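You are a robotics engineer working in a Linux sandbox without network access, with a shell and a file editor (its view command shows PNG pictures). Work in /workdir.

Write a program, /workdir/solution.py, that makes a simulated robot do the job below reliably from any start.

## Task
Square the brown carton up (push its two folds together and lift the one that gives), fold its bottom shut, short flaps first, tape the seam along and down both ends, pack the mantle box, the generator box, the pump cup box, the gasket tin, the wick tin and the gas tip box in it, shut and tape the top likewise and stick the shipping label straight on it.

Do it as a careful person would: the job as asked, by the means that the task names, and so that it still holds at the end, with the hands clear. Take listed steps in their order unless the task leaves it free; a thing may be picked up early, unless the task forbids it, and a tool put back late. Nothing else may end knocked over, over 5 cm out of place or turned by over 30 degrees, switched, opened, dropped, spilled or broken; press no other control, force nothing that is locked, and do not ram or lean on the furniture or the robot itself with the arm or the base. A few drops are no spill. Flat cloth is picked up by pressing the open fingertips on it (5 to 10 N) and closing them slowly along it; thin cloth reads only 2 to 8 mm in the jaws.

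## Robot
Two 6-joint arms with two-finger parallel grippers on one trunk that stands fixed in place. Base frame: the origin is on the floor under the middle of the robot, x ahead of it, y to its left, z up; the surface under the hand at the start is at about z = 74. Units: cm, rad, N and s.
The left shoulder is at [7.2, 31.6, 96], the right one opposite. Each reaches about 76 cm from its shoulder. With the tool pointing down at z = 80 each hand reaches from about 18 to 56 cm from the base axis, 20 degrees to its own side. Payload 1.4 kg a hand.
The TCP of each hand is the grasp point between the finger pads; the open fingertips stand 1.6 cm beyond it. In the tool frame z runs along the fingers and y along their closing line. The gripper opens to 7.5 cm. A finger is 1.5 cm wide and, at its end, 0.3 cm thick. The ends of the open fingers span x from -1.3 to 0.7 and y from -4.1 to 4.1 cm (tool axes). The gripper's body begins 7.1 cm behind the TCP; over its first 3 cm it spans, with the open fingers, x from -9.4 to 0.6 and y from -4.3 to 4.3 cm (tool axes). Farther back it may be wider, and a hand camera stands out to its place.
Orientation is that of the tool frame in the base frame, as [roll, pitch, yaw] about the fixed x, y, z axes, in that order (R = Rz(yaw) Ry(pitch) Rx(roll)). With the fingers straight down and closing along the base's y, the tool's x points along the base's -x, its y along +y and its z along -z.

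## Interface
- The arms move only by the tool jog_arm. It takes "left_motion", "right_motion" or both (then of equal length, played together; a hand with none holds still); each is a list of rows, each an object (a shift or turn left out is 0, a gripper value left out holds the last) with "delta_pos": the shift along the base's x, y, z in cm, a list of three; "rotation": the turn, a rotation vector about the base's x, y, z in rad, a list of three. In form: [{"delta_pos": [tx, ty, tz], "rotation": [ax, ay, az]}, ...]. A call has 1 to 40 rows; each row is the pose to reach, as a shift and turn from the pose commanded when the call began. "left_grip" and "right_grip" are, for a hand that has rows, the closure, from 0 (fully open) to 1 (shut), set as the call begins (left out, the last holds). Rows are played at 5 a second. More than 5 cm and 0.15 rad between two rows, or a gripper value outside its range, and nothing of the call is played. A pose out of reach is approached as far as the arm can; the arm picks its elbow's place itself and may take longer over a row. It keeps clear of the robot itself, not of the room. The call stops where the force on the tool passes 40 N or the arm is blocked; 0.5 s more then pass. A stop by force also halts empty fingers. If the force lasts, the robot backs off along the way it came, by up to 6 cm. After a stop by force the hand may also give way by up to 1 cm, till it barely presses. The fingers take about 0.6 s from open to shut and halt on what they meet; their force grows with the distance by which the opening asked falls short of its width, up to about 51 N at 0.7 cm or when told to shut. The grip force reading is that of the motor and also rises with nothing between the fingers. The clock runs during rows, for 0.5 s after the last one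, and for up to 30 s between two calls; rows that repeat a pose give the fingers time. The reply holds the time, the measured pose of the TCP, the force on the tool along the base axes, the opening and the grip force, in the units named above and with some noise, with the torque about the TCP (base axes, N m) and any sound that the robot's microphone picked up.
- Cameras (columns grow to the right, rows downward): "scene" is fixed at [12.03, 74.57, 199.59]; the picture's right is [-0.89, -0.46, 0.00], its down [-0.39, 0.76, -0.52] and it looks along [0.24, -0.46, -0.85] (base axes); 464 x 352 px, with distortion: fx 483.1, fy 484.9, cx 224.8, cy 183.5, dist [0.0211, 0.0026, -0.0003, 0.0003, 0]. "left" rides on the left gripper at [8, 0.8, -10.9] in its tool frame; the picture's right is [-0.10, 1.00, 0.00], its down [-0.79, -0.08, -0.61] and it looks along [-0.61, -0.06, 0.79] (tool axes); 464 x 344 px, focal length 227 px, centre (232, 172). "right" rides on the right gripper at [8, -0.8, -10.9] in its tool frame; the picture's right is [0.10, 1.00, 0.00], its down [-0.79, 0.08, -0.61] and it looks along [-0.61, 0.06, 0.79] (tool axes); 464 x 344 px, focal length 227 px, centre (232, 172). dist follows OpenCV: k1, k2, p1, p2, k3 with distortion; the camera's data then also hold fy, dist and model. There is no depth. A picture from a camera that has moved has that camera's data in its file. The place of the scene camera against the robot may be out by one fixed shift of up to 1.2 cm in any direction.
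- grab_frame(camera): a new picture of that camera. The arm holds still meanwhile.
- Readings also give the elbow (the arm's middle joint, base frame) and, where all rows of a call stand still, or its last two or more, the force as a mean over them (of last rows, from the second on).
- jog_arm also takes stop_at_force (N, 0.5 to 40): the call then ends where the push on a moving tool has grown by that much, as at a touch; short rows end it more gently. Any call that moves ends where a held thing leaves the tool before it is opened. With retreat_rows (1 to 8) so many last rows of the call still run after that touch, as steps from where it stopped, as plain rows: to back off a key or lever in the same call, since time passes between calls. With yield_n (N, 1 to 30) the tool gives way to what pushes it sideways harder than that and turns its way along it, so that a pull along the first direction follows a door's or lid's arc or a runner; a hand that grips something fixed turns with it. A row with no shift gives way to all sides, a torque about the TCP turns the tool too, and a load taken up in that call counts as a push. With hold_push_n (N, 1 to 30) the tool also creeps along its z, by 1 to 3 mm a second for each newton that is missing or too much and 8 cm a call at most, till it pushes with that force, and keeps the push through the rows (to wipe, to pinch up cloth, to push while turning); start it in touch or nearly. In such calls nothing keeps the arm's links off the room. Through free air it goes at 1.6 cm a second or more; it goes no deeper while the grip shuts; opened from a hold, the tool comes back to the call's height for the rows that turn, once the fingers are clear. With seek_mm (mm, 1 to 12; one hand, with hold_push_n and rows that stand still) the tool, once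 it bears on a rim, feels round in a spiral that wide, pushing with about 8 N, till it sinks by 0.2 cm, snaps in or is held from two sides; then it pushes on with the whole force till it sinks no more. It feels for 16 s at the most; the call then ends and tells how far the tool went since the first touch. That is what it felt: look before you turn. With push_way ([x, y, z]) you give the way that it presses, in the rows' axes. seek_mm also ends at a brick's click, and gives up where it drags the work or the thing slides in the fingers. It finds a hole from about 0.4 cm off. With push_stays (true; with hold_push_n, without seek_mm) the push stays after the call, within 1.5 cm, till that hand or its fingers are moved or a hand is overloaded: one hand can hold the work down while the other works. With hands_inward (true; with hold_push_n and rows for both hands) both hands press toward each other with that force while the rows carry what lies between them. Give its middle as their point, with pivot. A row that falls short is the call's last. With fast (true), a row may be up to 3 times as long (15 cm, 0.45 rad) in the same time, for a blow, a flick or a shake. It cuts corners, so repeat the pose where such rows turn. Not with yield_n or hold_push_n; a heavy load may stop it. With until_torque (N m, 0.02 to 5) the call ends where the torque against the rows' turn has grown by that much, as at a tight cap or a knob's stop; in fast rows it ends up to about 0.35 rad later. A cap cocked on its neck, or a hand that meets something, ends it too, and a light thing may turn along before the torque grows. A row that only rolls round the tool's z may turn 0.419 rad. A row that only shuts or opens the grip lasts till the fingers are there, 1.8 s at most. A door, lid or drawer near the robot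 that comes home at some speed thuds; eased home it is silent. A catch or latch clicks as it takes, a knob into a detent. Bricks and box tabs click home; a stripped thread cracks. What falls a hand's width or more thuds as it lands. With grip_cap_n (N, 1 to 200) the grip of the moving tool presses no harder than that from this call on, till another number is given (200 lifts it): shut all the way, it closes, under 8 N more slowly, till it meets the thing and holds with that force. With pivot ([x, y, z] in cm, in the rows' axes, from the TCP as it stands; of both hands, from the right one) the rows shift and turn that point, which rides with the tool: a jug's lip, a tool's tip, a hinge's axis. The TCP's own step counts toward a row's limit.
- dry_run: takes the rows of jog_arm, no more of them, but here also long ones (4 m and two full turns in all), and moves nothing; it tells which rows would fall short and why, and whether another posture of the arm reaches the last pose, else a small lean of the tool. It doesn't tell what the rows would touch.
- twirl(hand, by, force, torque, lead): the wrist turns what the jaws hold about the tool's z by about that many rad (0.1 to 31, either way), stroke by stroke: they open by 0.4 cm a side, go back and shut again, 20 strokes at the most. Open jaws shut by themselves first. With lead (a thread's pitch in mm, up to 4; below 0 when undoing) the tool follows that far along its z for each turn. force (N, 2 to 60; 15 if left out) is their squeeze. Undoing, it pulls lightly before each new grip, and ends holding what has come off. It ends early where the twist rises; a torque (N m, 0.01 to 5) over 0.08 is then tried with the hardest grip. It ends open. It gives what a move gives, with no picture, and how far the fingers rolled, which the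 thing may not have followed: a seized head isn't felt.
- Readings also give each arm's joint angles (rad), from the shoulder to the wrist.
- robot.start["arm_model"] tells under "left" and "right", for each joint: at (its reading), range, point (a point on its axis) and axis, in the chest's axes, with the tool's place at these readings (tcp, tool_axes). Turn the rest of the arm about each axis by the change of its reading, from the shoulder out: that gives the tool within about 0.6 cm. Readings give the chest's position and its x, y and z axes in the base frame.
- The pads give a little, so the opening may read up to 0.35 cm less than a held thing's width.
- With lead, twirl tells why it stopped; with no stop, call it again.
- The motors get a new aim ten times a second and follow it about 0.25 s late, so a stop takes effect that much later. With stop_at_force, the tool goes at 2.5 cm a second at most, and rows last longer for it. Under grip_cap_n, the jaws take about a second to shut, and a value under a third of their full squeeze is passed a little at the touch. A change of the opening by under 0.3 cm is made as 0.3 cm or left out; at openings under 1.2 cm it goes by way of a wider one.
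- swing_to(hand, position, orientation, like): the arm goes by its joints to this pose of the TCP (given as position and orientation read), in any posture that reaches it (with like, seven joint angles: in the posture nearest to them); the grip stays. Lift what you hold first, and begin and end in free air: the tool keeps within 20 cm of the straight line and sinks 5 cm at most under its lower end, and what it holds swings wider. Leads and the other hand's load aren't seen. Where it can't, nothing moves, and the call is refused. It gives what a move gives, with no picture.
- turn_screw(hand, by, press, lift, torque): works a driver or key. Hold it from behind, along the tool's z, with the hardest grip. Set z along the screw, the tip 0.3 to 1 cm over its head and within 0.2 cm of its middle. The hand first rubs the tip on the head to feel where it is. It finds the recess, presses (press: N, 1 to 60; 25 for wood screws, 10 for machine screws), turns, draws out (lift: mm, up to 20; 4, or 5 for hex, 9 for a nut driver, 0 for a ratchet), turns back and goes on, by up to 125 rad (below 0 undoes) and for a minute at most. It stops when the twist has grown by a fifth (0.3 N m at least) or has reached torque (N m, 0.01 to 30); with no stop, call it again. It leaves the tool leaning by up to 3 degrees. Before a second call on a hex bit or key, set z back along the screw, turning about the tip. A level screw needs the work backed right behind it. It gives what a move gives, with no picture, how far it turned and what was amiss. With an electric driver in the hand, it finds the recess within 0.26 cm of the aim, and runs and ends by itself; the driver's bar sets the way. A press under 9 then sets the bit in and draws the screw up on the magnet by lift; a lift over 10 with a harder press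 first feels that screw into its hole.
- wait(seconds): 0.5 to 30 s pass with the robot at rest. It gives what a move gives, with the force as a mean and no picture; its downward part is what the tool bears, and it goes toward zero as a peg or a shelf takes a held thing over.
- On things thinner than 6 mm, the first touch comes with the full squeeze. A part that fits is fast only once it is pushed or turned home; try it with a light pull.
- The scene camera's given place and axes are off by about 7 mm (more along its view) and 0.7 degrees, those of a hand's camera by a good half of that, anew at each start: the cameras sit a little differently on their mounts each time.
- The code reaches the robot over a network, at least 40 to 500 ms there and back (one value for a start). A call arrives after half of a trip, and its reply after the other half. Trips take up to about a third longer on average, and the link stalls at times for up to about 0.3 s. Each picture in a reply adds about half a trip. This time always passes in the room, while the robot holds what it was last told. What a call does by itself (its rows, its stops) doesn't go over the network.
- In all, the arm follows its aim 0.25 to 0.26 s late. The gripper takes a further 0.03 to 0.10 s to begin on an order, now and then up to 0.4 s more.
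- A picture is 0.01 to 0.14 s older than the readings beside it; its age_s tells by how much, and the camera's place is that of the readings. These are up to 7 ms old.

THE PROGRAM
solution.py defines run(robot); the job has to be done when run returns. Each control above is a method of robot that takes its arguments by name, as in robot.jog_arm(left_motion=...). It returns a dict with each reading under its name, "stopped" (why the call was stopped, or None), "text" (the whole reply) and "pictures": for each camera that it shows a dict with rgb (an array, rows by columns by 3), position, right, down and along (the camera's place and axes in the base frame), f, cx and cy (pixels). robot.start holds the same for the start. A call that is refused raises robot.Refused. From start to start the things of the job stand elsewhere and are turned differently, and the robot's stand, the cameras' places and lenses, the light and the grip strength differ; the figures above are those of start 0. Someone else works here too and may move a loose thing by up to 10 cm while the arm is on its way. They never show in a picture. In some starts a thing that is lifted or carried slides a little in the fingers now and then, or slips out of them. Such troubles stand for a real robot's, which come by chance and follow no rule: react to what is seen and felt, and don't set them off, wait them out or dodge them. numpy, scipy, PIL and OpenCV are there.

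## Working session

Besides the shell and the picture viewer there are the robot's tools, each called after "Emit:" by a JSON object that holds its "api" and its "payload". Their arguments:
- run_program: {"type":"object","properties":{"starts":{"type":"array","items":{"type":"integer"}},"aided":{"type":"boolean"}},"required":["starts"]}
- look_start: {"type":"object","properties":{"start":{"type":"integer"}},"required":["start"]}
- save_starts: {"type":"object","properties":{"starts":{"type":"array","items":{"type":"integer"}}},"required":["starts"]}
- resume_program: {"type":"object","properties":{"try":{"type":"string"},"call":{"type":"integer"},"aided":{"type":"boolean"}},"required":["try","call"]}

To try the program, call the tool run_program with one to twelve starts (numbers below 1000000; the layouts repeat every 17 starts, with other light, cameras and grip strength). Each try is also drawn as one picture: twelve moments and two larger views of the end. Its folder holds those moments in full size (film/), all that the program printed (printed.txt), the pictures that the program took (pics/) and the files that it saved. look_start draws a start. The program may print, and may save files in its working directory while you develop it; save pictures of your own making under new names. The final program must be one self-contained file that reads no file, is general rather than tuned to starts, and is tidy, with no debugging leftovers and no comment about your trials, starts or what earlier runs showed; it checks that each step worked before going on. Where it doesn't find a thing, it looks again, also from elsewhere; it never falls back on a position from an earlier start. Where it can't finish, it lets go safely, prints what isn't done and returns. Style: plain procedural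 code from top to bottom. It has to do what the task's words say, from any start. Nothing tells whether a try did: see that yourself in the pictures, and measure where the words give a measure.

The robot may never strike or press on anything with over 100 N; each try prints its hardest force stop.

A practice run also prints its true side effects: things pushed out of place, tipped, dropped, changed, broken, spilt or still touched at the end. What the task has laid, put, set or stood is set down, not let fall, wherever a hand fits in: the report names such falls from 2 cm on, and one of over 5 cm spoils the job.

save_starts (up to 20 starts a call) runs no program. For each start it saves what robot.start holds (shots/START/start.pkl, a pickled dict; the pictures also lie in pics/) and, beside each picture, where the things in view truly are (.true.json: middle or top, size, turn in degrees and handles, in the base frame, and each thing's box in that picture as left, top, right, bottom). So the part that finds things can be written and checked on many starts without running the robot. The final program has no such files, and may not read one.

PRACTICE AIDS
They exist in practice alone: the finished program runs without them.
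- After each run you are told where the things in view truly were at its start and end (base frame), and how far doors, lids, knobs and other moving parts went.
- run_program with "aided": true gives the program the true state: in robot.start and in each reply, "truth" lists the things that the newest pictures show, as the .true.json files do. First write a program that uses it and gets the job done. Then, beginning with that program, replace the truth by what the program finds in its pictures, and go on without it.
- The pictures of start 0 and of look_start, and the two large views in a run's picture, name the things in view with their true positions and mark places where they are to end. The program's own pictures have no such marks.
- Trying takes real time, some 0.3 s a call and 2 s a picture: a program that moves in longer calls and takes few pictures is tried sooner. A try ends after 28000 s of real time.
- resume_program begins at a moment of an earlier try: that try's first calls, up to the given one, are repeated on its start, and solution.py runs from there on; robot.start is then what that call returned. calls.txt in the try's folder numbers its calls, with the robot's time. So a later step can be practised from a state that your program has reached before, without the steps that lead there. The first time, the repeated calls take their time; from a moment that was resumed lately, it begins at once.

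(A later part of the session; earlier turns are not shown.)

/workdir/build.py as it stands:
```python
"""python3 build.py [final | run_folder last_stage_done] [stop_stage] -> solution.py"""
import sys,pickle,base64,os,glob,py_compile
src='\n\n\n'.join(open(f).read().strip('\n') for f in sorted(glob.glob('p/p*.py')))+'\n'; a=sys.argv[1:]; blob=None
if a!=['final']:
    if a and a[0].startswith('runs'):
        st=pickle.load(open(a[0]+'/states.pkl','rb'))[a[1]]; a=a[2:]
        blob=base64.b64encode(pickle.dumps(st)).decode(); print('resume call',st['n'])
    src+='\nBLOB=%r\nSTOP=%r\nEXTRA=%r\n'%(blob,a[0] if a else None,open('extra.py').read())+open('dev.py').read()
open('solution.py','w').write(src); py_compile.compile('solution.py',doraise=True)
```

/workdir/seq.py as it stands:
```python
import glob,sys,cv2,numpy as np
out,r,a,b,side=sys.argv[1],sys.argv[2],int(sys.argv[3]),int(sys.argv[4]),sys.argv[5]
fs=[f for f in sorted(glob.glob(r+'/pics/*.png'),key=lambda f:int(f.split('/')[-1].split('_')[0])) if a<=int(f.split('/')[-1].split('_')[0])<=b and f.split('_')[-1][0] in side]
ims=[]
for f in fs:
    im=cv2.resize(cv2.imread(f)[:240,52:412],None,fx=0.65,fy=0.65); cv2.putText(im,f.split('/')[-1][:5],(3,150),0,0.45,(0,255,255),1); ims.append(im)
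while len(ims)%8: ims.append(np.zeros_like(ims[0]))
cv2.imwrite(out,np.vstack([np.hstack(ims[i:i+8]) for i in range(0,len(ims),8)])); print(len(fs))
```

```bash
cd /workdir && python3 build.py final && python3 lint.py && python3 seq.py /tmp/s.png runs/175_start409 419 533 lr && cat p/p8_tape.py
```

```text
unused ['run'] twice []
undefined ['np', 'math', 'cv2', 'itertools', 're']
2175 lines; longest 140 0
27


# ---------------------------------------------------------------- taping

GUN_GRIP = vec(-19.3, 3.08, -0.4), tool(tilted(X, 15), -X)           # the hand on the handle, from the roller, in the gun's axes
GUN_SAG = 0.8                     # by so much the upright gun hangs lower than it was gripped
DROOP = 16                        # the roller's sideways shift, over the relative growth of the handle in the picture

# Places of the roller: along the seam, above the top, the handle's tilt, and the force forward and down.
FAR_WALL = [(14, -5.2, 6, 0, 0), (12.7, -5.2, 6, 0, 0), (12.7, -5.2, 5, -6, 0)]
FAR_EDGE = [(12.7, -1.3, 14, -6, 0), (12.7, -0.5, 15, -3, 0), (11.8, 1.2, 15, -1.5, 0), (9, 1.4, 15, 0, 0), (9, 1.1, 15, 0, 9)]
SEAM = [(3, 1.1, 28, -1, 9), (-2.5, 1.1, 44, -1, 9)]
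NEAR_EDGE = [(-11, 1.1, 47, -1, 7), (-11.3, 1.1, 49, 0, 0), (-13.3, 0, 50, 0, 0), (-13.9, -2.6, 50, 0, 0), (-12.55, -2.9, 50, 0, 0)]


def last_tab():
    """Down the near wall; raising the handle there brings the blade onto the tape."""
    low = -5.8 if known['rim'] == UPRIGHT else -7
    return [(-12.55, -2.9, 50, 6, 0), (-12.55, low, 50, 6, 0), (-12.55, low, 28, 6, 0), (-12.55, low, 28, 0, 0), (-16.5, low, 22, 0, 0)]


def top_frame(place=None):
    return frame(known['carton'] if place is None else place, known['rim'] + CARD)


def lying(place, up=0):
    """The hand's waypoint on the gun as that lies on its side."""
    axes = turn(Z, place[2])
    return frame(place, GUN_MIDDLE + up)[0] + axes @ (GUN_GRIP[0] + GUN_SAG * X), axes @ GUN_GRIP[1]


def rolling(along, up, tilt, push=0, press=0, aside=0, place=None):
    """The hand's waypoint with the gun's roller over the seam. The gun may turn a little where the arm needs that."""
    middle, ahead, left = top_frame(known['seam'] if place is None else place)
    roller, nose = middle + along * ahead + aside * left + up * Z, tilted(ahead, tilt)
    options = []
    for angle in sorted(np.linspace(-6.5, np.interp(along, (0, 11), (10, 1)), 16), key=abs):
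        axes = turn(Z, angle + 0.6 * aside) @ np.array([nose, cross(nose, left), -left]).T
        waypoint = roller + axes @ GUN_GRIP[0], axes @ GUN_GRIP[1], push * ahead - press * Z
        options.append((margin('right', *waypoint), waypoint))
        if options[-1][0] > 0.06:
            break
    return max(options, key=lambda option: option[0])[1]


def taping_room(place):
    """The right arm's least margin in taping the carton at a place."""
    return min(margin('right', *rolling(*spot, place=place)) for spot in (FAR_WALL[0], NEAR_EDGE[3], *last_tab()[1::3]))


def taping_place():
    """The middle of the few places where the right arm can draw the gun over the whole seam."""
    key = 'taping place', known['rim']
    if key not in known:
        y = free_place(rectangle(25, 17), vec(42, -6, 11), 1)[1]
        places = np.array([[(x, y, angle) for angle in range(2, 21, 2)] for x in max(38, known['table edge'] + 4) + np.arange(9)])
        rooms = np.minimum(np.apply_along_axis(taping_room, 2, places), 0.06)
        worst = cv2.erode(rooms, np.ones((3, 3))) + cv2.blur(np.maximum(rooms, -0.05), (3, 5))
        known[key] = places[1:-1, 1:-1].reshape(-1, 3)[worst[1:-1, 1:-1].argmax()]
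    return known[key]


def straddle(up, force=0, back=0, aside=0):
    """The left hand's fingertips on either side of the seam."""
    middle, ahead, left = top_frame()
    way = unit(ahead - 0.25 * left)
    return tipped(middle - (0.5 + back) * ahead + aside * left + up * Z, tool(tilted(way, 38 + 1.5 * up), -way), -force * Z)


def dab(along, aside, up, force=0):
    """The left hand's fingertips on the shut carton."""
    middle, ahead, left = top_frame()
    return leaning('left', middle + along * ahead + aside * left + up * Z, tool(tilted(direction(-80), 35), -Z), -force * Z)


def see_gun():
    views = []
    for offset in (vec(-16, -6, 26), vec(-22, -14, 32), vec(-8, -14, 30)):
        middle, nose, _ = frame(known['gun'], GUN_MIDDLE)
        views += watch(middle - 16 * nose, ['right'], offset)
        place, score = find_gun(views, within(known['gun'], 14 + 6 * (len(views) - 1)))
        if score > 0.4:
            known['gun'] = place
            return
    raise Trouble('the tape gun is not to be seen')


def handle_breadth():
    """How broad the held handle looks at its tail, which comes nearer to the camera as the gun droops in the fingers."""
    red = colour_map(look('right'), 'red')[4:40]
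    return max(1, np.median(sum((np.cumprod(half > 0.1, axis=1) * half).sum(1) for half in (red[:, 237::-1], red[:, 238:]))))


def holds_gun():
    if not grips('right') or not 1.7 < width('right') < 3.6:
        load['right'] = (0, ZERO, ZERO)
    return load['right'][0] > 0


def carry(*waypoints, **options):
    """Move the hand with the gun in it."""
    go('right', *waypoints, **options)
    if not holds_gun():
        raise Slipped('the tape gun slipped from the fingers')


def take_gun():
    check_gun()
    for _ in range(5):
        see_gun()
        p, R = lying(known['gun'])
        above = p - 3 * X + 9 * Z, turn(Y, -15) @ R
        swing({'right': [above], 'left': [parked('left')]}, hold=3)
        place, score = fit(placed(GUN), known['gun'], [0.5, 0.5, 1.5], [look('right')], 'red')
        if score < 0.3 or np.abs(place - known['gun']).max() > 2:
            continue
        known.setdefault('gun home', known['gun'])
        go('right', (p - 3 * R[:, 2] + Z, R), jaws=6, step=1.5, grip_cap_n=200)
        go('right', (p, R), step=0.6, hold=2)
        settle('right', 0.25)
        grip('right', 0, hold=5)
        known['handle'] = handle_breadth()
        offset, axes = GUN_GRIP
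        load['right'] = (5, (vec(-14, 4, 0) - offset) @ axes, -offset @ axes)
        if holds_gun() and width('right') < 2.55:
            return carry((p + 3 * Z, R), (p + 11 * Z, R), step=0.8, hold=2)
        load['right'] = (0, ZERO, ZERO)
        grip('right', OPEN)
        go('right', above)
    raise Trouble('the tape gun cannot be picked up')


def above_gun(place):
    p, R = lying(place, 19)
    return p - 4 * X, turn(Y, -12) @ R


def lay_down(p, R):
    """Lower the gun and let go of it. It lands early if it has slid in the fingers."""
    settle('right')
    carry((p + 0.3 * Z, R), step=0.6)
    p = p + max(0, pose('right')[0][2] - p[2] - 0.7) * Z
    load['right'] = (0, ZERO, ZERO)
    go('right', (p, R), hold=8)
    grip('right', width('right') + 3.1)
    go('right', (p - 3 * R[:, 2] + Z, R), over('right', p - 3 * R[:, 2], R, 13))


def put_gun():
    known['gun'] = home = known['gun home']
    carry(*by_joints('right', aim['right'], above_gun(home), lying(home, 8)), step=2.5, hold=2)
    lay_down(*lying(home))


def release_flaps():
    go('left', straddle(1.3, 3), straddle(5.5), straddle(10), jaws=OPEN, step=0.8)


def hold_flaps():
    """Press both long flaps flat with the left hand, a fingertip on each."""
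    for _ in range(4):
        swing({'left': [straddle(10)]}, jaws={'left': OPEN})
        go('left', straddle(5.5))
        go('left', straddle(3, 1), straddle(1.3, 6), step=0.5)
        go('left', straddle(1.3, 7), jaws=4.5, hold=3)
        if go('left', straddle(0, 13), hold=1) and (pose('left')[0] - aim['left'][0])[2] < 1:
            known['carton'][4:] = 90
            return
        release_flaps()
        see_carton(hands=['left'])
    raise Trouble('the long flaps do not lie flat')


def draw_to(place):
    """Slide the carton along its length by the pressed flaps, pulling harder till it follows."""
    shift = place[0] - known['carton'][0]
    if abs(shift) < 1.3:
        return
    swing({'right': [parked('right')]})
    hold_flaps()
    (p, R, force), start, way = aim['left'], pose('left')[0], np.sign(shift) * top_frame()[1]
    for pull in (3, 5, 7, 9):
        go('left', (p + abs(shift) * way, R, force + pull * way), step=0.4, hold=2)
        moved = (pose('left')[0] - start) @ way
        if moved > abs(shift) - 0.5:
            break
    known['carton'][:2] += moved * way[:2]
    go('left', (p + moved * way, R, force))
    release_flaps()
    see_shut()


def see_shut():
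    """Look at the carton when its long flaps may be taped down or may have sprung back."""
    known['carton'][4 + LEFT:] = 65
    see_carton((1, 1, 3, 1, 1, 1, 18, 18))


def roll(places):
    """Lead the roller through the places; gives what was heard on the way."""
    heard.clear()
    carry(*[rolling(*place) for place in places], step=0.5, angle=0.05, hold=2)
    return set(heard)


def start_tape():
    """Roll up the far wall. Tells whether the tape was heard to run, which it does only close to the seam's line."""
    sounds = roll(FAR_WALL)
    (p, R), (middle, ahead, _) = pose('right'), top_frame(known['seam'])
    known['seam'][:2] += np.clip((p + R @ load['right'][2] - middle) @ ahead - 13, -1.2, 1.2) * ahead[:2]
    if 'rip' in sounds | roll([(12.7, -3.3, 7.5, -6, 0)]):
        return True
    roll([(13.7, -3.3, 7.5)])
    return False


def lay_tape(aside):
    """Notes whether the tape took hold and was heard to be cut at its end, and only there."""
    hold_flaps()
    left = top_frame()[2]
    known['carton'][:2] -= (0.5 if known['rim'] == BOTTOM_UP else 0.1) * left[:2]          # pressing the flaps shoves the empty carton
    known['seam'] = known['carton'][:3] + aside * left
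    route = [rolling(16, 6.5, 55, aside=-19), rolling(15, 2.5, 28, aside=-10), rolling(15, -1.5, 16)]
    carry(*by_joints('right', aim['right'], above_gun(known['gun']), *route), step=2, hold=2)
    droop = DROOP * math.log(handle_breadth() / known['handle'])
    known['seam'] -= droop * left
    if not -1.5 < droop < 4 or taping_room(known['seam']) < -0.14 or not start_tape():
        carry(*by_joints('right', aim['right'], *route[::-1]), step=2)
        release_flaps()
        swing({'left': [parked('left')]})
        return
    sounds = roll(FAR_EDGE)
    go('left', straddle(0), straddle(2.4, 0, 2, 1), straddle(3.4, 0, 2, 12), dab(3, 17, 6), step=1.5)
    sounds |= roll(SEAM)
    go('left', dab(7.5, 2, 3), dab(7.5, 0.5, 1.5), jaws=0, step=2)
    go('left', dab(7.5, 0.5, 0), dab(7.5, 0.5, 0, 11), step=0.5)
    sounds |= roll(NEAR_EDGE)
    known['tape cut'] = any('snap' in roll(last_tab()[first:]) for first in (0, 1)) and 'snap' not in sounds
    go('left', dab(7.5, 0.5, 0), dab(7.5, 4, 4), dab(3, 22, 8), step=2)
    carry(*by_joints('right', aim['right'], rolling(-15, 2.5, 30), rolling(-8, 5.5, 40), rolling(10, 7.5, 60, aside=-8)), step=2.5)


def tape_contrasts():
    """By how much the seam's line is redder than the card beside it, at spots on the top and down the near wall."""
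    views = see_carton((1.5, 1, 6, 2, 0.1, 0.1, 2, 2))
    middle, ahead, left = top_frame()
    spots = [(middle + along * ahead, Z) for along in (9, 4.5, 0, -4.5, -9)]
    spots += [(middle - (HALF_LENGTH + CARD) * ahead - depth * Z, -ahead) for depth in (1.5, 3)]
    points, normals = (np.array(part) for part in zip(*spots))
    contrasts = []
    for view in views + watch(points[-1], ['left'], 12 * left - 14 * ahead + 14 * Z):
        sights = view['camera'][0] - points
        facing = (sights * normals).sum(1) > 0.22 * np.linalg.norm(sights, axis=1)
        pixels = project(view['camera'], points[:, None] + np.outer((-1, 0, 1, -6, -5, -4.2, 4.2, 5, 6), left))
        excess = view['rgb'] @ np.float32([math.exp(-white[view['hand']][0]), -1, 0])
        redness = np.log(sample(cv2.GaussianBlur(excess, (0, 0), 1.2), pixels).clip(0) + 6)
        contrasts.append((redness[:, :3].mean(1) - np.median(redness[:, 3:], axis=1)) * facing * sample(view['free'], pixels).min(1))
    return np.max(contrasts, axis=0)


def tape_seam():
    """Each new try begins with a new grip on the gun."""
    for aside in (0, 0, -1, 1, 0):
        for shift in (draw_to, slide_to) * 2:
            place = known['carton'][:3]
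            if taping_room(place) < 0.01 or taping_room(place + (0.5, -1, 1)) < -0.12:
                shift(taping_place())
        known['tape cut'] = False
        try:
            take_gun()
            lay_tape(aside)
            put_gun()
        except Slipped:
            withdraw('right')
            withdraw('left')
            recover_gun()
        if known['tape cut'] and tape_contrasts().min() > 0.25:
            return
        see_shut()
    raise Trouble('the tape does not hold')
```

View /tmp/s.png

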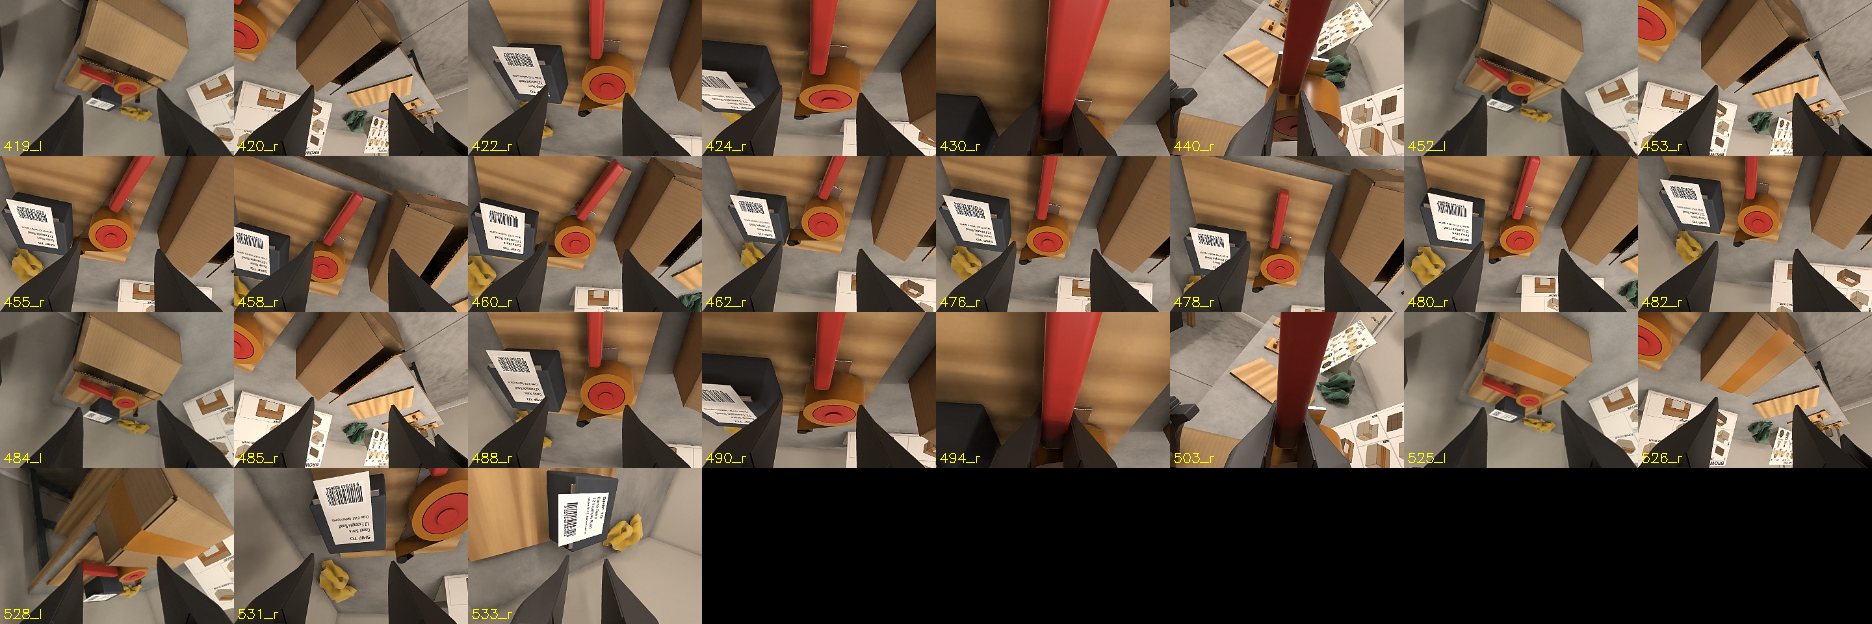

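```bash
cd /workdir && cp solution.py v/final_183.py && cp -r p v/p_183
```

```text
(no output)
```

Emit:
{"api": "run_program", "payload": {"starts": [501,502,503,504,505,506,507,508,509,510,511,512], "aided": false}}

```text
start 501: the program ran to its end; ended at 1251 s after 445 calls; force stops 0; side effects: none; picture: runs/183_start501/film.png
truly, at the start (base frame, cm): brown carton middle [37.0, 4.8, 74.2], turned -90.0 degrees; mantle box middle [28.3, 40.1, 76.7], turned 70.0 degrees; brown carton inside top [32.5, 4.8, 81.8], turned -90.0 degrees; generator box middle [48.8, 33.7, 76.4], turned 70.0 degrees; pump cup box middle [31.6, 50.0, 76.6], turned 74.0 degrees; gasket tin middle [38.1, 36.3, 76.4], turned 69.0 degrees; wick tin middle [41.6, 46.7, 76.8], turned 74.0 degrees; gas tip box middle [52.3, 44.2, 76.5], turned 74.0 degrees; shipping label middle [41.0, -46.5, 82.7], turned -90.0 degrees; brown carton front bottom flap middle [28.1, 4.8, 74.2], turned to 0.0 degrees (shut 90.0, open 0.0); brown carton back bottom flap middle [28.1, -10.2, 75.1], turned to 0.0 degrees (shut 90.0, open 0.0); brown carton left bottom flap middle [28.5, 8.3, 74.8], turned to 0.0 degrees (shut 90.0, open 0.0); brown carton back wall middle [37.0, -10.2, 75.1], turned to 178.0 degrees (shut 90.0, open 0.0); brown carton left wall middle [37.0, 8.3, 74.8], turned to 2.0 degrees (shut 90.0, open 0.0); brown carton front top flap middle [45.9, 4.8, 74.2], turned to 0.0 degrees (shut 90.0, open 0.0); brown carton back top flap middle [45.9, -10.2, 75.1], turned to 0.0 degrees (shut 90.0, open 0.0)
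truly, at the end (base frame, cm): brown carton middle [43.9, 1.7, 79.2], turned 11.0 degrees; shipping label middle [44.3, -2.5, 84.5], turned -78.0 degrees; red tape gun middle [41.4, -31.1, 78.1], turned -1.0 degrees; brown carton left top flap middle [38.1, -7.2, 83.9], turned to 90.0 degrees (shut 90.0, open 0.0); brown carton back top flap middle [46.1, -9.6, 84.3], turned to 90.0 degrees (shut 90.0, open 0.0); brown carton left wall middle [34.4, -8.0, 79.2], turned to 89.8 degrees (shut 90.0, open 0.0); packing tool board middle [41.5, -38.0, 74.6], turned -90.0 degrees; brown carton back wall middle [46.8, -13.4, 79.2], turned to 90.2 degrees (shut 90.0, open 0.0); label feeder middle [43.6, -46.5, 78.9], turned -90.0 degrees; order board middle [40.3, 41.3, 74.6], turned 72.0 degrees; brown carton front top flap middle [44.6, -2.0, 84.3], turned to 90.3 degrees (shut 90.0, open 0.0); brown carton right top flap middle [52.6, -4.4, 83.8], turned to 91.0 degrees (shut 90.0, open 0.0)
truly, parts that move: brown carton front bottom flap turns from 90 (shut) to 0 (open) degrees: 0 at the start, -0.9 to 90.3 on the way, 90 at the end; brown carton back bottom flap turns from 90 (shut) to 0 (open) degrees: 0 at the start, -12.3 to 90.3 on the way, 90 at the end; brown carton left bottom flap turns from 90 (shut) to 0 (open) degrees: 0 at the start, 0 to 164.6 on the way, 89.7 at the end; brown carton back wall turns from 90 (shut) to 0 (open) degrees: 178 at the start, 45 to 178 on the way, 90.2 at the end; brown carton left wall turns from 90 (shut) to 0 (open) degrees: 2 at the start, 2 to 135 on the way, 89.8 at the end; brown carton front top flap turns from 90 (shut) to 0 (open) degrees: 0 at the start, -1.7 to 90.3 on the way, 90.3 at the end; brown carton back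 top flap turns from 90 (shut) to 0 (open) degrees: 0 at the start, -1.7 to 90.4 on the way, 90 at the end; brown carton left top flap turns from 90 (shut) to 0 (open) degrees: 0 at the start, -1.7 to 162.1 on the way, 90 at the end
The carton is packed, taped and labelled.

start 502: the program ran to its end; ended at 1166 s after 439 calls; force stops 0; side effects: none; picture: runs/183_start502/film.png
truly, at the start (base frame, cm): brown carton middle [40.9, 0.1, 74.2], turned -94.0 degrees; mantle box middle [55.2, 25.6, 76.7], turned -152.0 degrees; brown carton inside top [36.4, 0.4, 81.8], turned -94.0 degrees; generator box middle [44.0, 43.9, 76.4], turned -152.0 degrees; pump cup box middle [46.2, 20.3, 76.6], turned -148.0 degrees; gasket tin middle [50.4, 34.9, 76.4], turned -152.0 degrees; wick tin middle [40.9, 29.4, 76.8], turned -148.0 degrees; gas tip box middle [34.5, 38.4, 76.5], turned -147.0 degrees; shipping label middle [47.5, -49.8, 82.7], turned -90.0 degrees; brown carton back bottom flap middle [31.1, -14.3, 75.1], turned to 0.0 degrees (shut 90.0, open 0.0); brown carton front bottom flap middle [32.0, 0.7, 74.2], turned to 0.0 degrees (shut 90.0, open 0.0); order board middle [45.4, 32.6, 74.6], turned -150.0 degrees; brown carton left bottom flap middle [32.6, 4.2, 74.8], turned to 0.0 degrees (shut 90.0, open 0.0); brown carton back wall middle [39.9, -14.8, 75.1], turned to 178.0 degrees (shut 90.0, open 0.0); brown carton left wall middle [41.1, 3.6, 74.8], turned to 2.0 degrees (shut 90.0, open 0.0); brown carton left top flap middle [49.6, 3.1, 74.8], turned to 0.0 degrees (shut 90.0, open 0.0)
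truly, at the end (base frame, cm): brown carton middle [43.8, 3.2, 79.2], turned 12.0 degrees; shipping label middle [44.9, -0.9, 84.5], turned -78.0 degrees; brown carton left top flap middle [38.1, -5.9, 83.9], turned to 90.0 degrees (shut 90.0, open 0.0); brown carton back top flap middle [46.1, -8.1, 84.3], turned to 90.0 degrees (shut 90.0, open 0.0); red tape gun middle [47.6, -34.4, 78.1], turned -1.0 degrees; order board middle [45.4, 32.6, 74.6], turned -150.0 degrees; brown carton left wall middle [34.4, -6.7, 79.2], turned to 90.2 degrees (shut 90.0, open 0.0); brown carton back wall middle [46.9, -11.8, 79.2], turned to 89.8 degrees (shut 90.0, open 0.0); packing tool board middle [48.0, -41.3, 74.6], turned -90.0 degrees; brown carton front top flap middle [44.6, -0.5, 84.3], turned to 90.3 degrees (shut 90.0, open 0.0); label feeder middle [50.1, -49.8, 78.9], turned -90.0 degrees; brown carton right top flap middle [52.5, -2.7, 83.9], turned to 90.0 degrees (shut 90.0, open 0.0); brown carton front bottom flap middle [44.6, -0.5, 74.2], turned to 90.0 degrees (shut 90.0, open 0.0); brown carton right wall middle [56.3, -2.0, 79.2], turned to 90.2 degrees (shut 90.0, open 0.0)
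truly, parts that move: brown carton back bottom flap turns from 90 (shut) to 0 (open) degrees: 0 at the start, -8 to 90.3 on the way, 90 at the end; brown carton front bottom flap turns from 90 (shut) to 0 (open) degrees: 0 at the start, -1 to 90.3 on the way, 90 at the end; brown carton left bottom flap turns from 90 (shut) to 0 (open) degrees: 0 at the start, 0 to 166.1 on the way, 89.7 at the end; brown carton back wall turns from 90 (shut) to 0 (open) degrees: 178 at the start, 45 to 178 on the way, 89.8 at the end; brown carton left wall turns from 90 (shut) to 0 (open) degrees: 2 at the start, 2 to 135 on the way, 90.2 at the end; brown carton left top flap turns from 90 (shut) to 0 (open) degrees: 0 at the start, -1.4 to 165.3 on the way, 90 at the end; brown carton back top flap turns from 90 (shut) to 0 (open) degrees: 0 at the start, -1.2 to 90.3 on the way, 90 at the end; brown carton front top flap turns from 90 (shut) to 0 (open) degrees: 0 at the start, -1.6 to 90.3 on the way, 90.3 at the end
The carton is packed, taped and labelled.

start 503: the program ran to its end; ended at 216 s after 87 calls; force stops 0; side effects: none; picture: runs/183_start503/film.png
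truly, at the start (base frame, cm): brown carton middle [45.4, -5.9, 74.2], turned -86.0 degrees; mantle box middle [56.6, 14.4, 76.7], turned -172.0 degrees; brown carton inside top [40.9, -6.2, 81.8], turned -86.0 degrees; generator box middle [52.2, 35.5, 76.4], turned -171.0 degrees; pump cup box middle [46.3, 12.5, 76.6], turned -167.0 degrees; gasket tin middle [55.2, 24.8, 76.4], turned -172.0 degrees; wick tin middle [44.4, 22.8, 76.8], turned -167.0 degrees; gas tip box middle [41.4, 33.5, 76.5], turned -167.0 degrees; brown carton front bottom flap middle [36.5, -6.5, 74.2], turned to 0.0 degrees (shut 90.0, open 0.0); brown carton left bottom flap middle [36.7, -3.0, 74.8], turned to 0.0 degrees (shut 90.0, open 0.0); brown carton back bottom flap middle [37.5, -21.5, 75.1], turned to 0.0 degrees (shut 90.0, open 0.0); brown carton left wall middle [45.2, -2.4, 74.8], turned to 2.0 degrees (shut 90.0, open 0.0); copper reserve cap middle [42.5, 56.2, 76.1], turned -90.0 degrees; brown carton back wall middle [46.4, -20.9, 75.1], turned to 178.0 degrees (shut 90.0, open 0.0); winged air valve middle [42.5, 63.3, 76.2], turned -90.0 degrees; brown carton left top flap middle [53.6, -1.9, 74.8], turned to 0.0 degrees (shut 90.0, open 0.0)
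truly, at the end (base frame, cm): mantle box middle [53.9, 15.8, 76.7], turned -169.0 degrees; generator box middle [52.2, 35.5, 76.4], turned -171.0 degrees; pump cup box middle [46.0, 14.3, 76.6], turned 173.0 degrees; gasket tin middle [55.2, 24.8, 76.4], turned -172.0 degrees; wick tin middle [44.4, 22.8, 76.8], turned -167.0 degrees; gas tip box middle [41.4, 33.5, 76.5], turned -167.0 degrees; shipping label middle [52.7, -56.0, 82.7], turned -89.0 degrees; brown carton left wall middle [31.5, 12.2, 82.3], turned to 77.0 degrees (shut 90.0, open 0.0); brown carton left top flap middle [39.7, 11.5, 84.4], turned to -0.7 degrees (shut 90.0, open 0.0); brown carton right top flap middle [37.9, -10.7, 83.8], turned to 1.1 degrees (shut 90.0, open 0.0); brown carton right wall middle [29.7, -10.1, 81.8], turned to 77.0 degrees (shut 90.0, open 0.0); brown carton left bottom flap middle [23.3, 13.0, 80.3], turned to -0.7 degrees (shut 90.0, open 0.0); brown carton back top flap middle [37.3, -1.4, 91.4], turned to -0.3 degrees (shut 90.0, open 0.0); brown carton back wall middle [28.7, -0.6, 89.3], turned to 103.0 degrees (shut 90.0, open 0.0); order board middle [49.7, 24.3, 74.6], turned -170.0 degrees; brown carton back bottom flap middle [20.1, 0.2, 87.1], turned to 1.2 degrees (shut 90.0, open 0.0)
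truly, parts that move: brown carton front bottom flap turns from 90 (shut) to 0 (open) degrees: 0 at the start, 0 to 1.7 on the way, 0.7 at the end; brown carton left bottom flap turns from 90 (shut) to 0 (open) degrees: 0 at the start, -0.7 to 0 on the way, -0.7 at the end; brown carton back bottom flap turns from 90 (shut) to 0 (open) degrees: 0 at the start, -5.1 to 7.9 on the way, 1.2 at the end; brown carton left wall turns from 90 (shut) to 0 (open) degrees: 2 at the start, 2 to 135 on the way, 77 at the end; brown carton back wall turns from 90 (shut) to 0 (open) degrees: 178 at the start, 45 to 178 on the way, 103 at the end; brown carton left top flap turns from 90 (shut) to 0 (open) degrees: 0 at the start, -1.2 to 0 on the way, -0.7 at the end; brown carton back top flap turns from 90 (shut) to 0 (open) degrees: 0 at the start, -0.4 to 0 on the way, -0.3 at the end; brown carton front top flap turns from 90 (shut) to 0 (open) degrees: 0 at the start, 0 to 1.1 on the way, 1.1 at the end
Stopped: the carton is not to be seen. Not done: squaring the carton, folding the bottom shut, taping the bottom, turning the carton over, packing, folding the top shut, taping the top, sticking the label on, putting the tape gun back.

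start 504: the program ran to its end; ended at 1173 s after 453 calls; force stops 0; side effects: none; picture: runs/183_start504/film.png
truly, at the start (base frame, cm): brown carton middle [39.3, 12.0, 74.2], turned -90.0 degrees; mantle box middle [55.1, 34.8, 76.7], turned -161.0 degrees; brown carton inside top [34.9, 12.0, 81.8], turned -90.0 degrees; generator box middle [46.9, 54.6, 76.4], turned -161.0 degrees; pump cup box middle [45.3, 31.0, 76.6], turned -157.0 degrees; gasket tin middle [51.8, 44.7, 76.4], turned -161.0 degrees; wick tin middle [41.5, 40.8, 76.8], turned -157.0 degrees; gas tip box middle [36.6, 50.7, 76.5], turned -156.0 degrees; shipping label middle [47.4, -41.4, 82.7], turned -89.0 degrees; brown carton back bottom flap middle [30.3, -3.0, 75.1], turned to 0.0 degrees (shut 90.0, open 0.0); brown carton front bottom flap middle [30.4, 12.0, 74.2], turned to 0.0 degrees (shut 90.0, open 0.0); brown carton left bottom flap middle [30.9, 15.5, 74.8], turned to 0.0 degrees (shut 90.0, open 0.0); brown carton back wall middle [39.2, -3.0, 75.1], turned to 178.0 degrees (shut 90.0, open 0.0); brown carton left wall middle [39.4, 15.5, 74.8], turned to 2.0 degrees (shut 90.0, open 0.0); brown carton back top flap middle [48.1, -3.1, 75.1], turned to 0.0 degrees (shut 90.0, open 0.0); brown carton front top flap middle [48.2, 11.9, 74.2], turned to 0.0 degrees (shut 90.0, open 0.0)
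truly, at the end (base frame, cm): brown carton middle [44.3, 2.5, 79.2], turned 12.0 degrees; shipping label middle [45.4, -1.0, 84.5], turned -78.0 degrees; brown carton left top flap middle [38.7, -6.5, 83.9], turned to 90.0 degrees (shut 90.0, open 0.0); brown carton back top flap middle [46.8, -8.8, 84.3], turned to 90.0 degrees (shut 90.0, open 0.0); red tape gun middle [47.1, -26.0, 78.1], turned 1.0 degrees; brown carton left wall middle [35.0, -7.3, 79.2], turned to 89.6 degrees (shut 90.0, open 0.0); brown carton back wall middle [47.6, -12.5, 79.2], turned to 90.4 degrees (shut 90.0, open 0.0); packing tool board middle [47.7, -32.9, 74.6], turned -89.0 degrees; label feeder middle [50.0, -41.4, 78.9], turned -88.0 degrees; order board middle [46.5, 43.2, 74.6], turned -159.0 degrees; brown carton front top flap middle [45.1, -1.2, 84.3], turned to 90.3 degrees (shut 90.0, open 0.0); brown carton right top flap middle [53.2, -3.5, 83.9], turned to 90.0 degrees (shut 90.0, open 0.0)
truly, parts that move: brown carton back bottom flap turns from 90 (shut) to 0 (open) degrees: 0 at the start, -11.7 to 90.3 on the way, 90 at the end; brown carton front bottom flap turns from 90 (shut) to 0 (open) degrees: 0 at the start, -0.2 to 90.3 on the way, 90 at the end; brown carton left bottom flap turns from 90 (shut) to 0 (open) degrees: 0 at the start, 0 to 165.5 on the way, 89.7 at the end; brown carton back wall turns from 90 (shut) to 0 (open) degrees: 178 at the start, 45 to 178 on the way, 90.4 at the end; brown carton left wall turns from 90 (shut) to 0 (open) degrees: 2 at the start, 2 to 135 on the way, 89.6 at the end; brown carton back top flap turns from 90 (shut) to 0 (open) degrees: 0 at the start, -1.2 to 90.3 on the way, 90 at the end; brown carton front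 top flap turns from 90 (shut) to 0 (open) degrees: 0 at the start, -0.8 to 90.3 on the way, 90.3 at the end; brown carton left top flap turns from 90 (shut) to 0 (open) degrees: 0 at the start, -1.7 to 164.8 on the way, 90 at the end
The carton is packed, taped and labelled.

start 505: the program ran to its end; ended at 1252 s after 471 calls; force stops 0; side effects: none; picture: runs/183_start505/film.png
truly, at the start (base frame, cm): brown carton middle [48.1, 15.7, 74.2], turned -61.0 degrees; mantle box middle [52.2, 62.1, 76.7], turned -33.0 degrees; brown carton inside top [44.3, 13.5, 81.8], turned -61.0 degrees; generator box middle [41.5, 43.4, 76.4], turned -33.0 degrees; pump cup box middle [61.2, 56.7, 76.6], turned -29.0 degrees; gasket tin middle [46.3, 53.3, 76.4], turned -33.0 degrees; wick tin middle [55.8, 47.7, 76.8], turned -29.0 degrees; gas tip box middle [51.0, 37.7, 76.5], turned -28.0 degrees; shipping label middle [50.8, -36.5, 82.7], turned -86.0 degrees; brown carton front bottom flap middle [40.4, 11.3, 74.2], turned to 0.0 degrees (shut 90.0, open 0.0); brown carton left bottom flap middle [39.0, 14.6, 74.8], turned to 0.0 degrees (shut 90.0, open 0.0); brown carton back bottom flap middle [47.7, -1.8, 75.1], turned to 0.0 degrees (shut 90.0, open 0.0); brown carton left wall middle [46.4, 18.7, 74.8], turned to 2.0 degrees (shut 90.0, open 0.0); brown carton back wall middle [55.5, 2.6, 75.1], turned to 178.0 degrees (shut 90.0, open 0.0); red tape gun middle [49.1, -21.1, 78.1], turned 4.0 degrees; brown carton left top flap middle [53.8, 22.9, 74.8], turned to 0.0 degrees (shut 90.0, open 0.0)
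truly, at the end (base frame, cm): brown carton middle [39.3, 5.4, 79.2], turned 16.0 degrees; shipping label middle [40.1, 1.1, 84.6], turned -73.0 degrees; brown carton left top flap middle [34.3, -4.0, 83.9], turned to 90.0 degrees (shut 90.0, open 0.0); brown carton back top flap middle [42.4, -5.8, 84.3], turned to 90.0 degrees (shut 90.0, open 0.0); brown carton back wall middle [43.4, -9.4, 79.2], turned to 90.1 degrees (shut 90.0, open 0.0); brown carton left wall middle [30.6, -5.1, 79.2], turned to 89.9 degrees (shut 90.0, open 0.0); red tape gun middle [49.9, -21.1, 78.1], turned 3.0 degrees; brown carton front top flap middle [40.3, 1.7, 84.3], turned to 90.3 degrees (shut 90.0, open 0.0); label feeder middle [53.4, -36.3, 78.9], turned -86.0 degrees; packing tool board middle [50.7, -28.0, 74.6], turned -86.0 degrees; brown carton right top flap middle [48.5, 0.0, 83.9], turned to 90.0 degrees (shut 90.0, open 0.0); order board middle [50.8, 50.1, 74.6], turned -31.0 degrees
truly, parts that move: brown carton front bottom flap turns from 90 (shut) to 0 (open) degrees: 0 at the start, -1.1 to 90.3 on the way, 90 at the end; brown carton left bottom flap turns from 90 (shut) to 0 (open) degrees: 0 at the start, 0 to 171.2 on the way, 89.7 at the end; brown carton back bottom flap turns from 90 (shut) to 0 (open) degrees: 0 at the start, -10.5 to 90.3 on the way, 90 at the end; brown carton left wall turns from 90 (shut) to 0 (open) degrees: 2 at the start, 2 to 135 on the way, 89.9 at the end; brown carton back wall turns from 90 (shut) to 0 (open) degrees: 178 at the start, 45 to 178 on the way, 90.1 at the end; brown carton left top flap turns from 90 (shut) to 0 (open) degrees: 0 at the start, -1.4 to 164.7 on the way, 90 at the end; brown carton front top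 flap turns from 90 (shut) to 0 (open) degrees: 0 at the start, -1.6 to 90.3 on the way, 90.3 at the end; brown carton back top flap turns from 90 (shut) to 0 (open) degrees: 0 at the start, -1.3 to 90.4 on the way, 90 at the end
The carton is packed, taped and labelled.

start 506: the program ran to its end; ended at 1261 s after 441 calls; force stops 0; side effects: none; picture: runs/183_start506/film.png
truly, at the start (base frame, cm): brown carton middle [50.5, 2.5, 74.2], turned -98.0 degrees; mantle box middle [62.1, 28.3, 76.7], turned -161.0 degrees; brown carton inside top [46.0, 3.1, 81.8], turned -98.0 degrees; generator box middle [53.9, 48.1, 76.4], turned -161.0 degrees; pump cup box middle [52.3, 24.5, 76.6], turned -157.0 degrees; gasket tin middle [58.8, 38.2, 76.4], turned -161.0 degrees; wick tin middle [48.5, 34.3, 76.8], turned -157.0 degrees; gas tip box middle [43.6, 44.2, 76.5], turned -156.0 degrees; shipping label middle [50.7, -50.2, 82.7], turned -86.0 degrees; brown carton back bottom flap middle [39.6, -11.2, 75.1], turned to 0.0 degrees (shut 90.0, open 0.0); brown carton front bottom flap middle [41.6, 3.7, 74.2], turned to 0.0 degrees (shut 90.0, open 0.0); copper reserve cap middle [42.5, 61.2, 76.1], turned -90.0 degrees; brown carton left bottom flap middle [42.5, 7.1, 74.8], turned to 0.0 degrees (shut 90.0, open 0.0); brown carton back wall middle [48.4, -12.4, 75.1], turned to 178.0 degrees (shut 90.0, open 0.0); brown carton left wall middle [50.9, 6.0, 74.8], turned to 2.0 degrees (shut 90.0, open 0.0); black outer flame cap middle [51.0, 61.2, 76.4], turned -90.0 degrees
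truly, at the end (base frame, cm): brown carton middle [44.9, 1.9, 79.2], turned 10.0 degrees; shipping label middle [45.3, -2.2, 84.5], turned -80.0 degrees; brown carton left top flap middle [38.9, -7.0, 83.9], turned to 89.8 degrees (shut 90.0, open 0.0); brown carton back top flap middle [46.8, -9.5, 84.3], turned to 90.0 degrees (shut 90.0, open 0.0); brown carton left wall middle [35.1, -7.6, 79.2], turned to 90.4 degrees (shut 90.0, open 0.0); brown carton back wall middle [47.4, -13.3, 79.2], turned to 89.6 degrees (shut 90.0, open 0.0); red tape gun middle [49.5, -35.2, 78.1], turned 3.0 degrees; brown carton front top flap middle [45.6, -1.9, 84.3], turned to 90.1 degrees (shut 90.0, open 0.0); packing tool board middle [50.7, -41.7, 74.6], turned -86.0 degrees; order board middle [53.5, 36.7, 74.6], turned -159.0 degrees; brown carton right top flap middle [53.4, -4.4, 83.8], turned to 91.0 degrees (shut 90.0, open 0.0); label feeder middle [53.3, -50.0, 78.9], turned -86.0 degrees
truly, parts that move: brown carton back bottom flap turns from 90 (shut) to 0 (open) degrees: 0 at the start, -11.8 to 90.3 on the way, 90 at the end; brown carton front bottom flap turns from 90 (shut) to 0 (open) degrees: 0 at the start, -0.2 to 90.3 on the way, 90 at the end; brown carton left bottom flap turns from 90 (shut) to 0 (open) degrees: 0 at the start, 0 to 168.7 on the way, 89.7 at the end; brown carton back wall turns from 90 (shut) to 0 (open) degrees: 178 at the start, 45 to 178 on the way, 89.6 at the end; brown carton left wall turns from 90 (shut) to 0 (open) degrees: 2 at the start, 2 to 135 on the way, 90.4 at the end; brown carton back top flap turns from 90 (shut) to 0 (open) degrees: 0 at the start, -1.2 to 90.4 on the way, 90 at the end; brown carton left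 top flap turns from 90 (shut) to 0 (open) degrees: 0 at the start, -1.7 to 164.5 on the way, 89.8 at the end; brown carton front top flap turns from 90 (shut) to 0 (open) degrees: 0 at the start, -1.1 to 90.3 on the way, 90.1 at the end
The carton is packed, taped and labelled.

start 507: the program ran to its end; ended at 1508 s after 497 calls; force stops 0; side effects: none; picture: runs/183_start507/film.png
truly, at the start (base frame, cm): mantle box middle [47.7, 54.4, 76.7], turned -23.0 degrees; brown carton inside top [41.0, 11.0, 81.8], turned -95.0 degrees; generator box middle [40.4, 34.1, 76.4], turned -23.0 degrees; pump cup box middle [57.5, 50.6, 76.6], turned -19.0 degrees; gasket tin middle [43.4, 44.8, 76.4], turned -23.0 degrees; wick tin middle [53.7, 40.8, 76.8], turned -19.0 degrees; gas tip box middle [50.7, 30.2, 76.5], turned -18.0 degrees; shipping label middle [49.1, -43.0, 82.7], turned -91.0 degrees; brown carton back bottom flap middle [35.3, -3.6, 75.1], turned to 0.0 degrees (shut 90.0, open 0.0); brown carton front bottom flap middle [36.6, 11.4, 74.2], turned to 0.0 degrees (shut 90.0, open 0.0); brown carton back wall middle [44.1, -4.4, 75.1], turned to 178.0 degrees (shut 90.0, open 0.0); brown carton left bottom flap middle [37.3, 14.8, 74.8], turned to 0.0 degrees (shut 90.0, open 0.0); order board middle [48.4, 42.3, 74.6], turned -21.0 degrees; brown carton left wall middle [45.8, 14.1, 74.8], turned to 2.0 degrees (shut 90.0, open 0.0); brown carton back top flap middle [53.0, -5.1, 75.1], turned to 0.0 degrees (shut 90.0, open 0.0); brown carton front top flap middle [54.3, 9.8, 74.2], turned to 0.0 degrees (shut 90.0, open 0.0)
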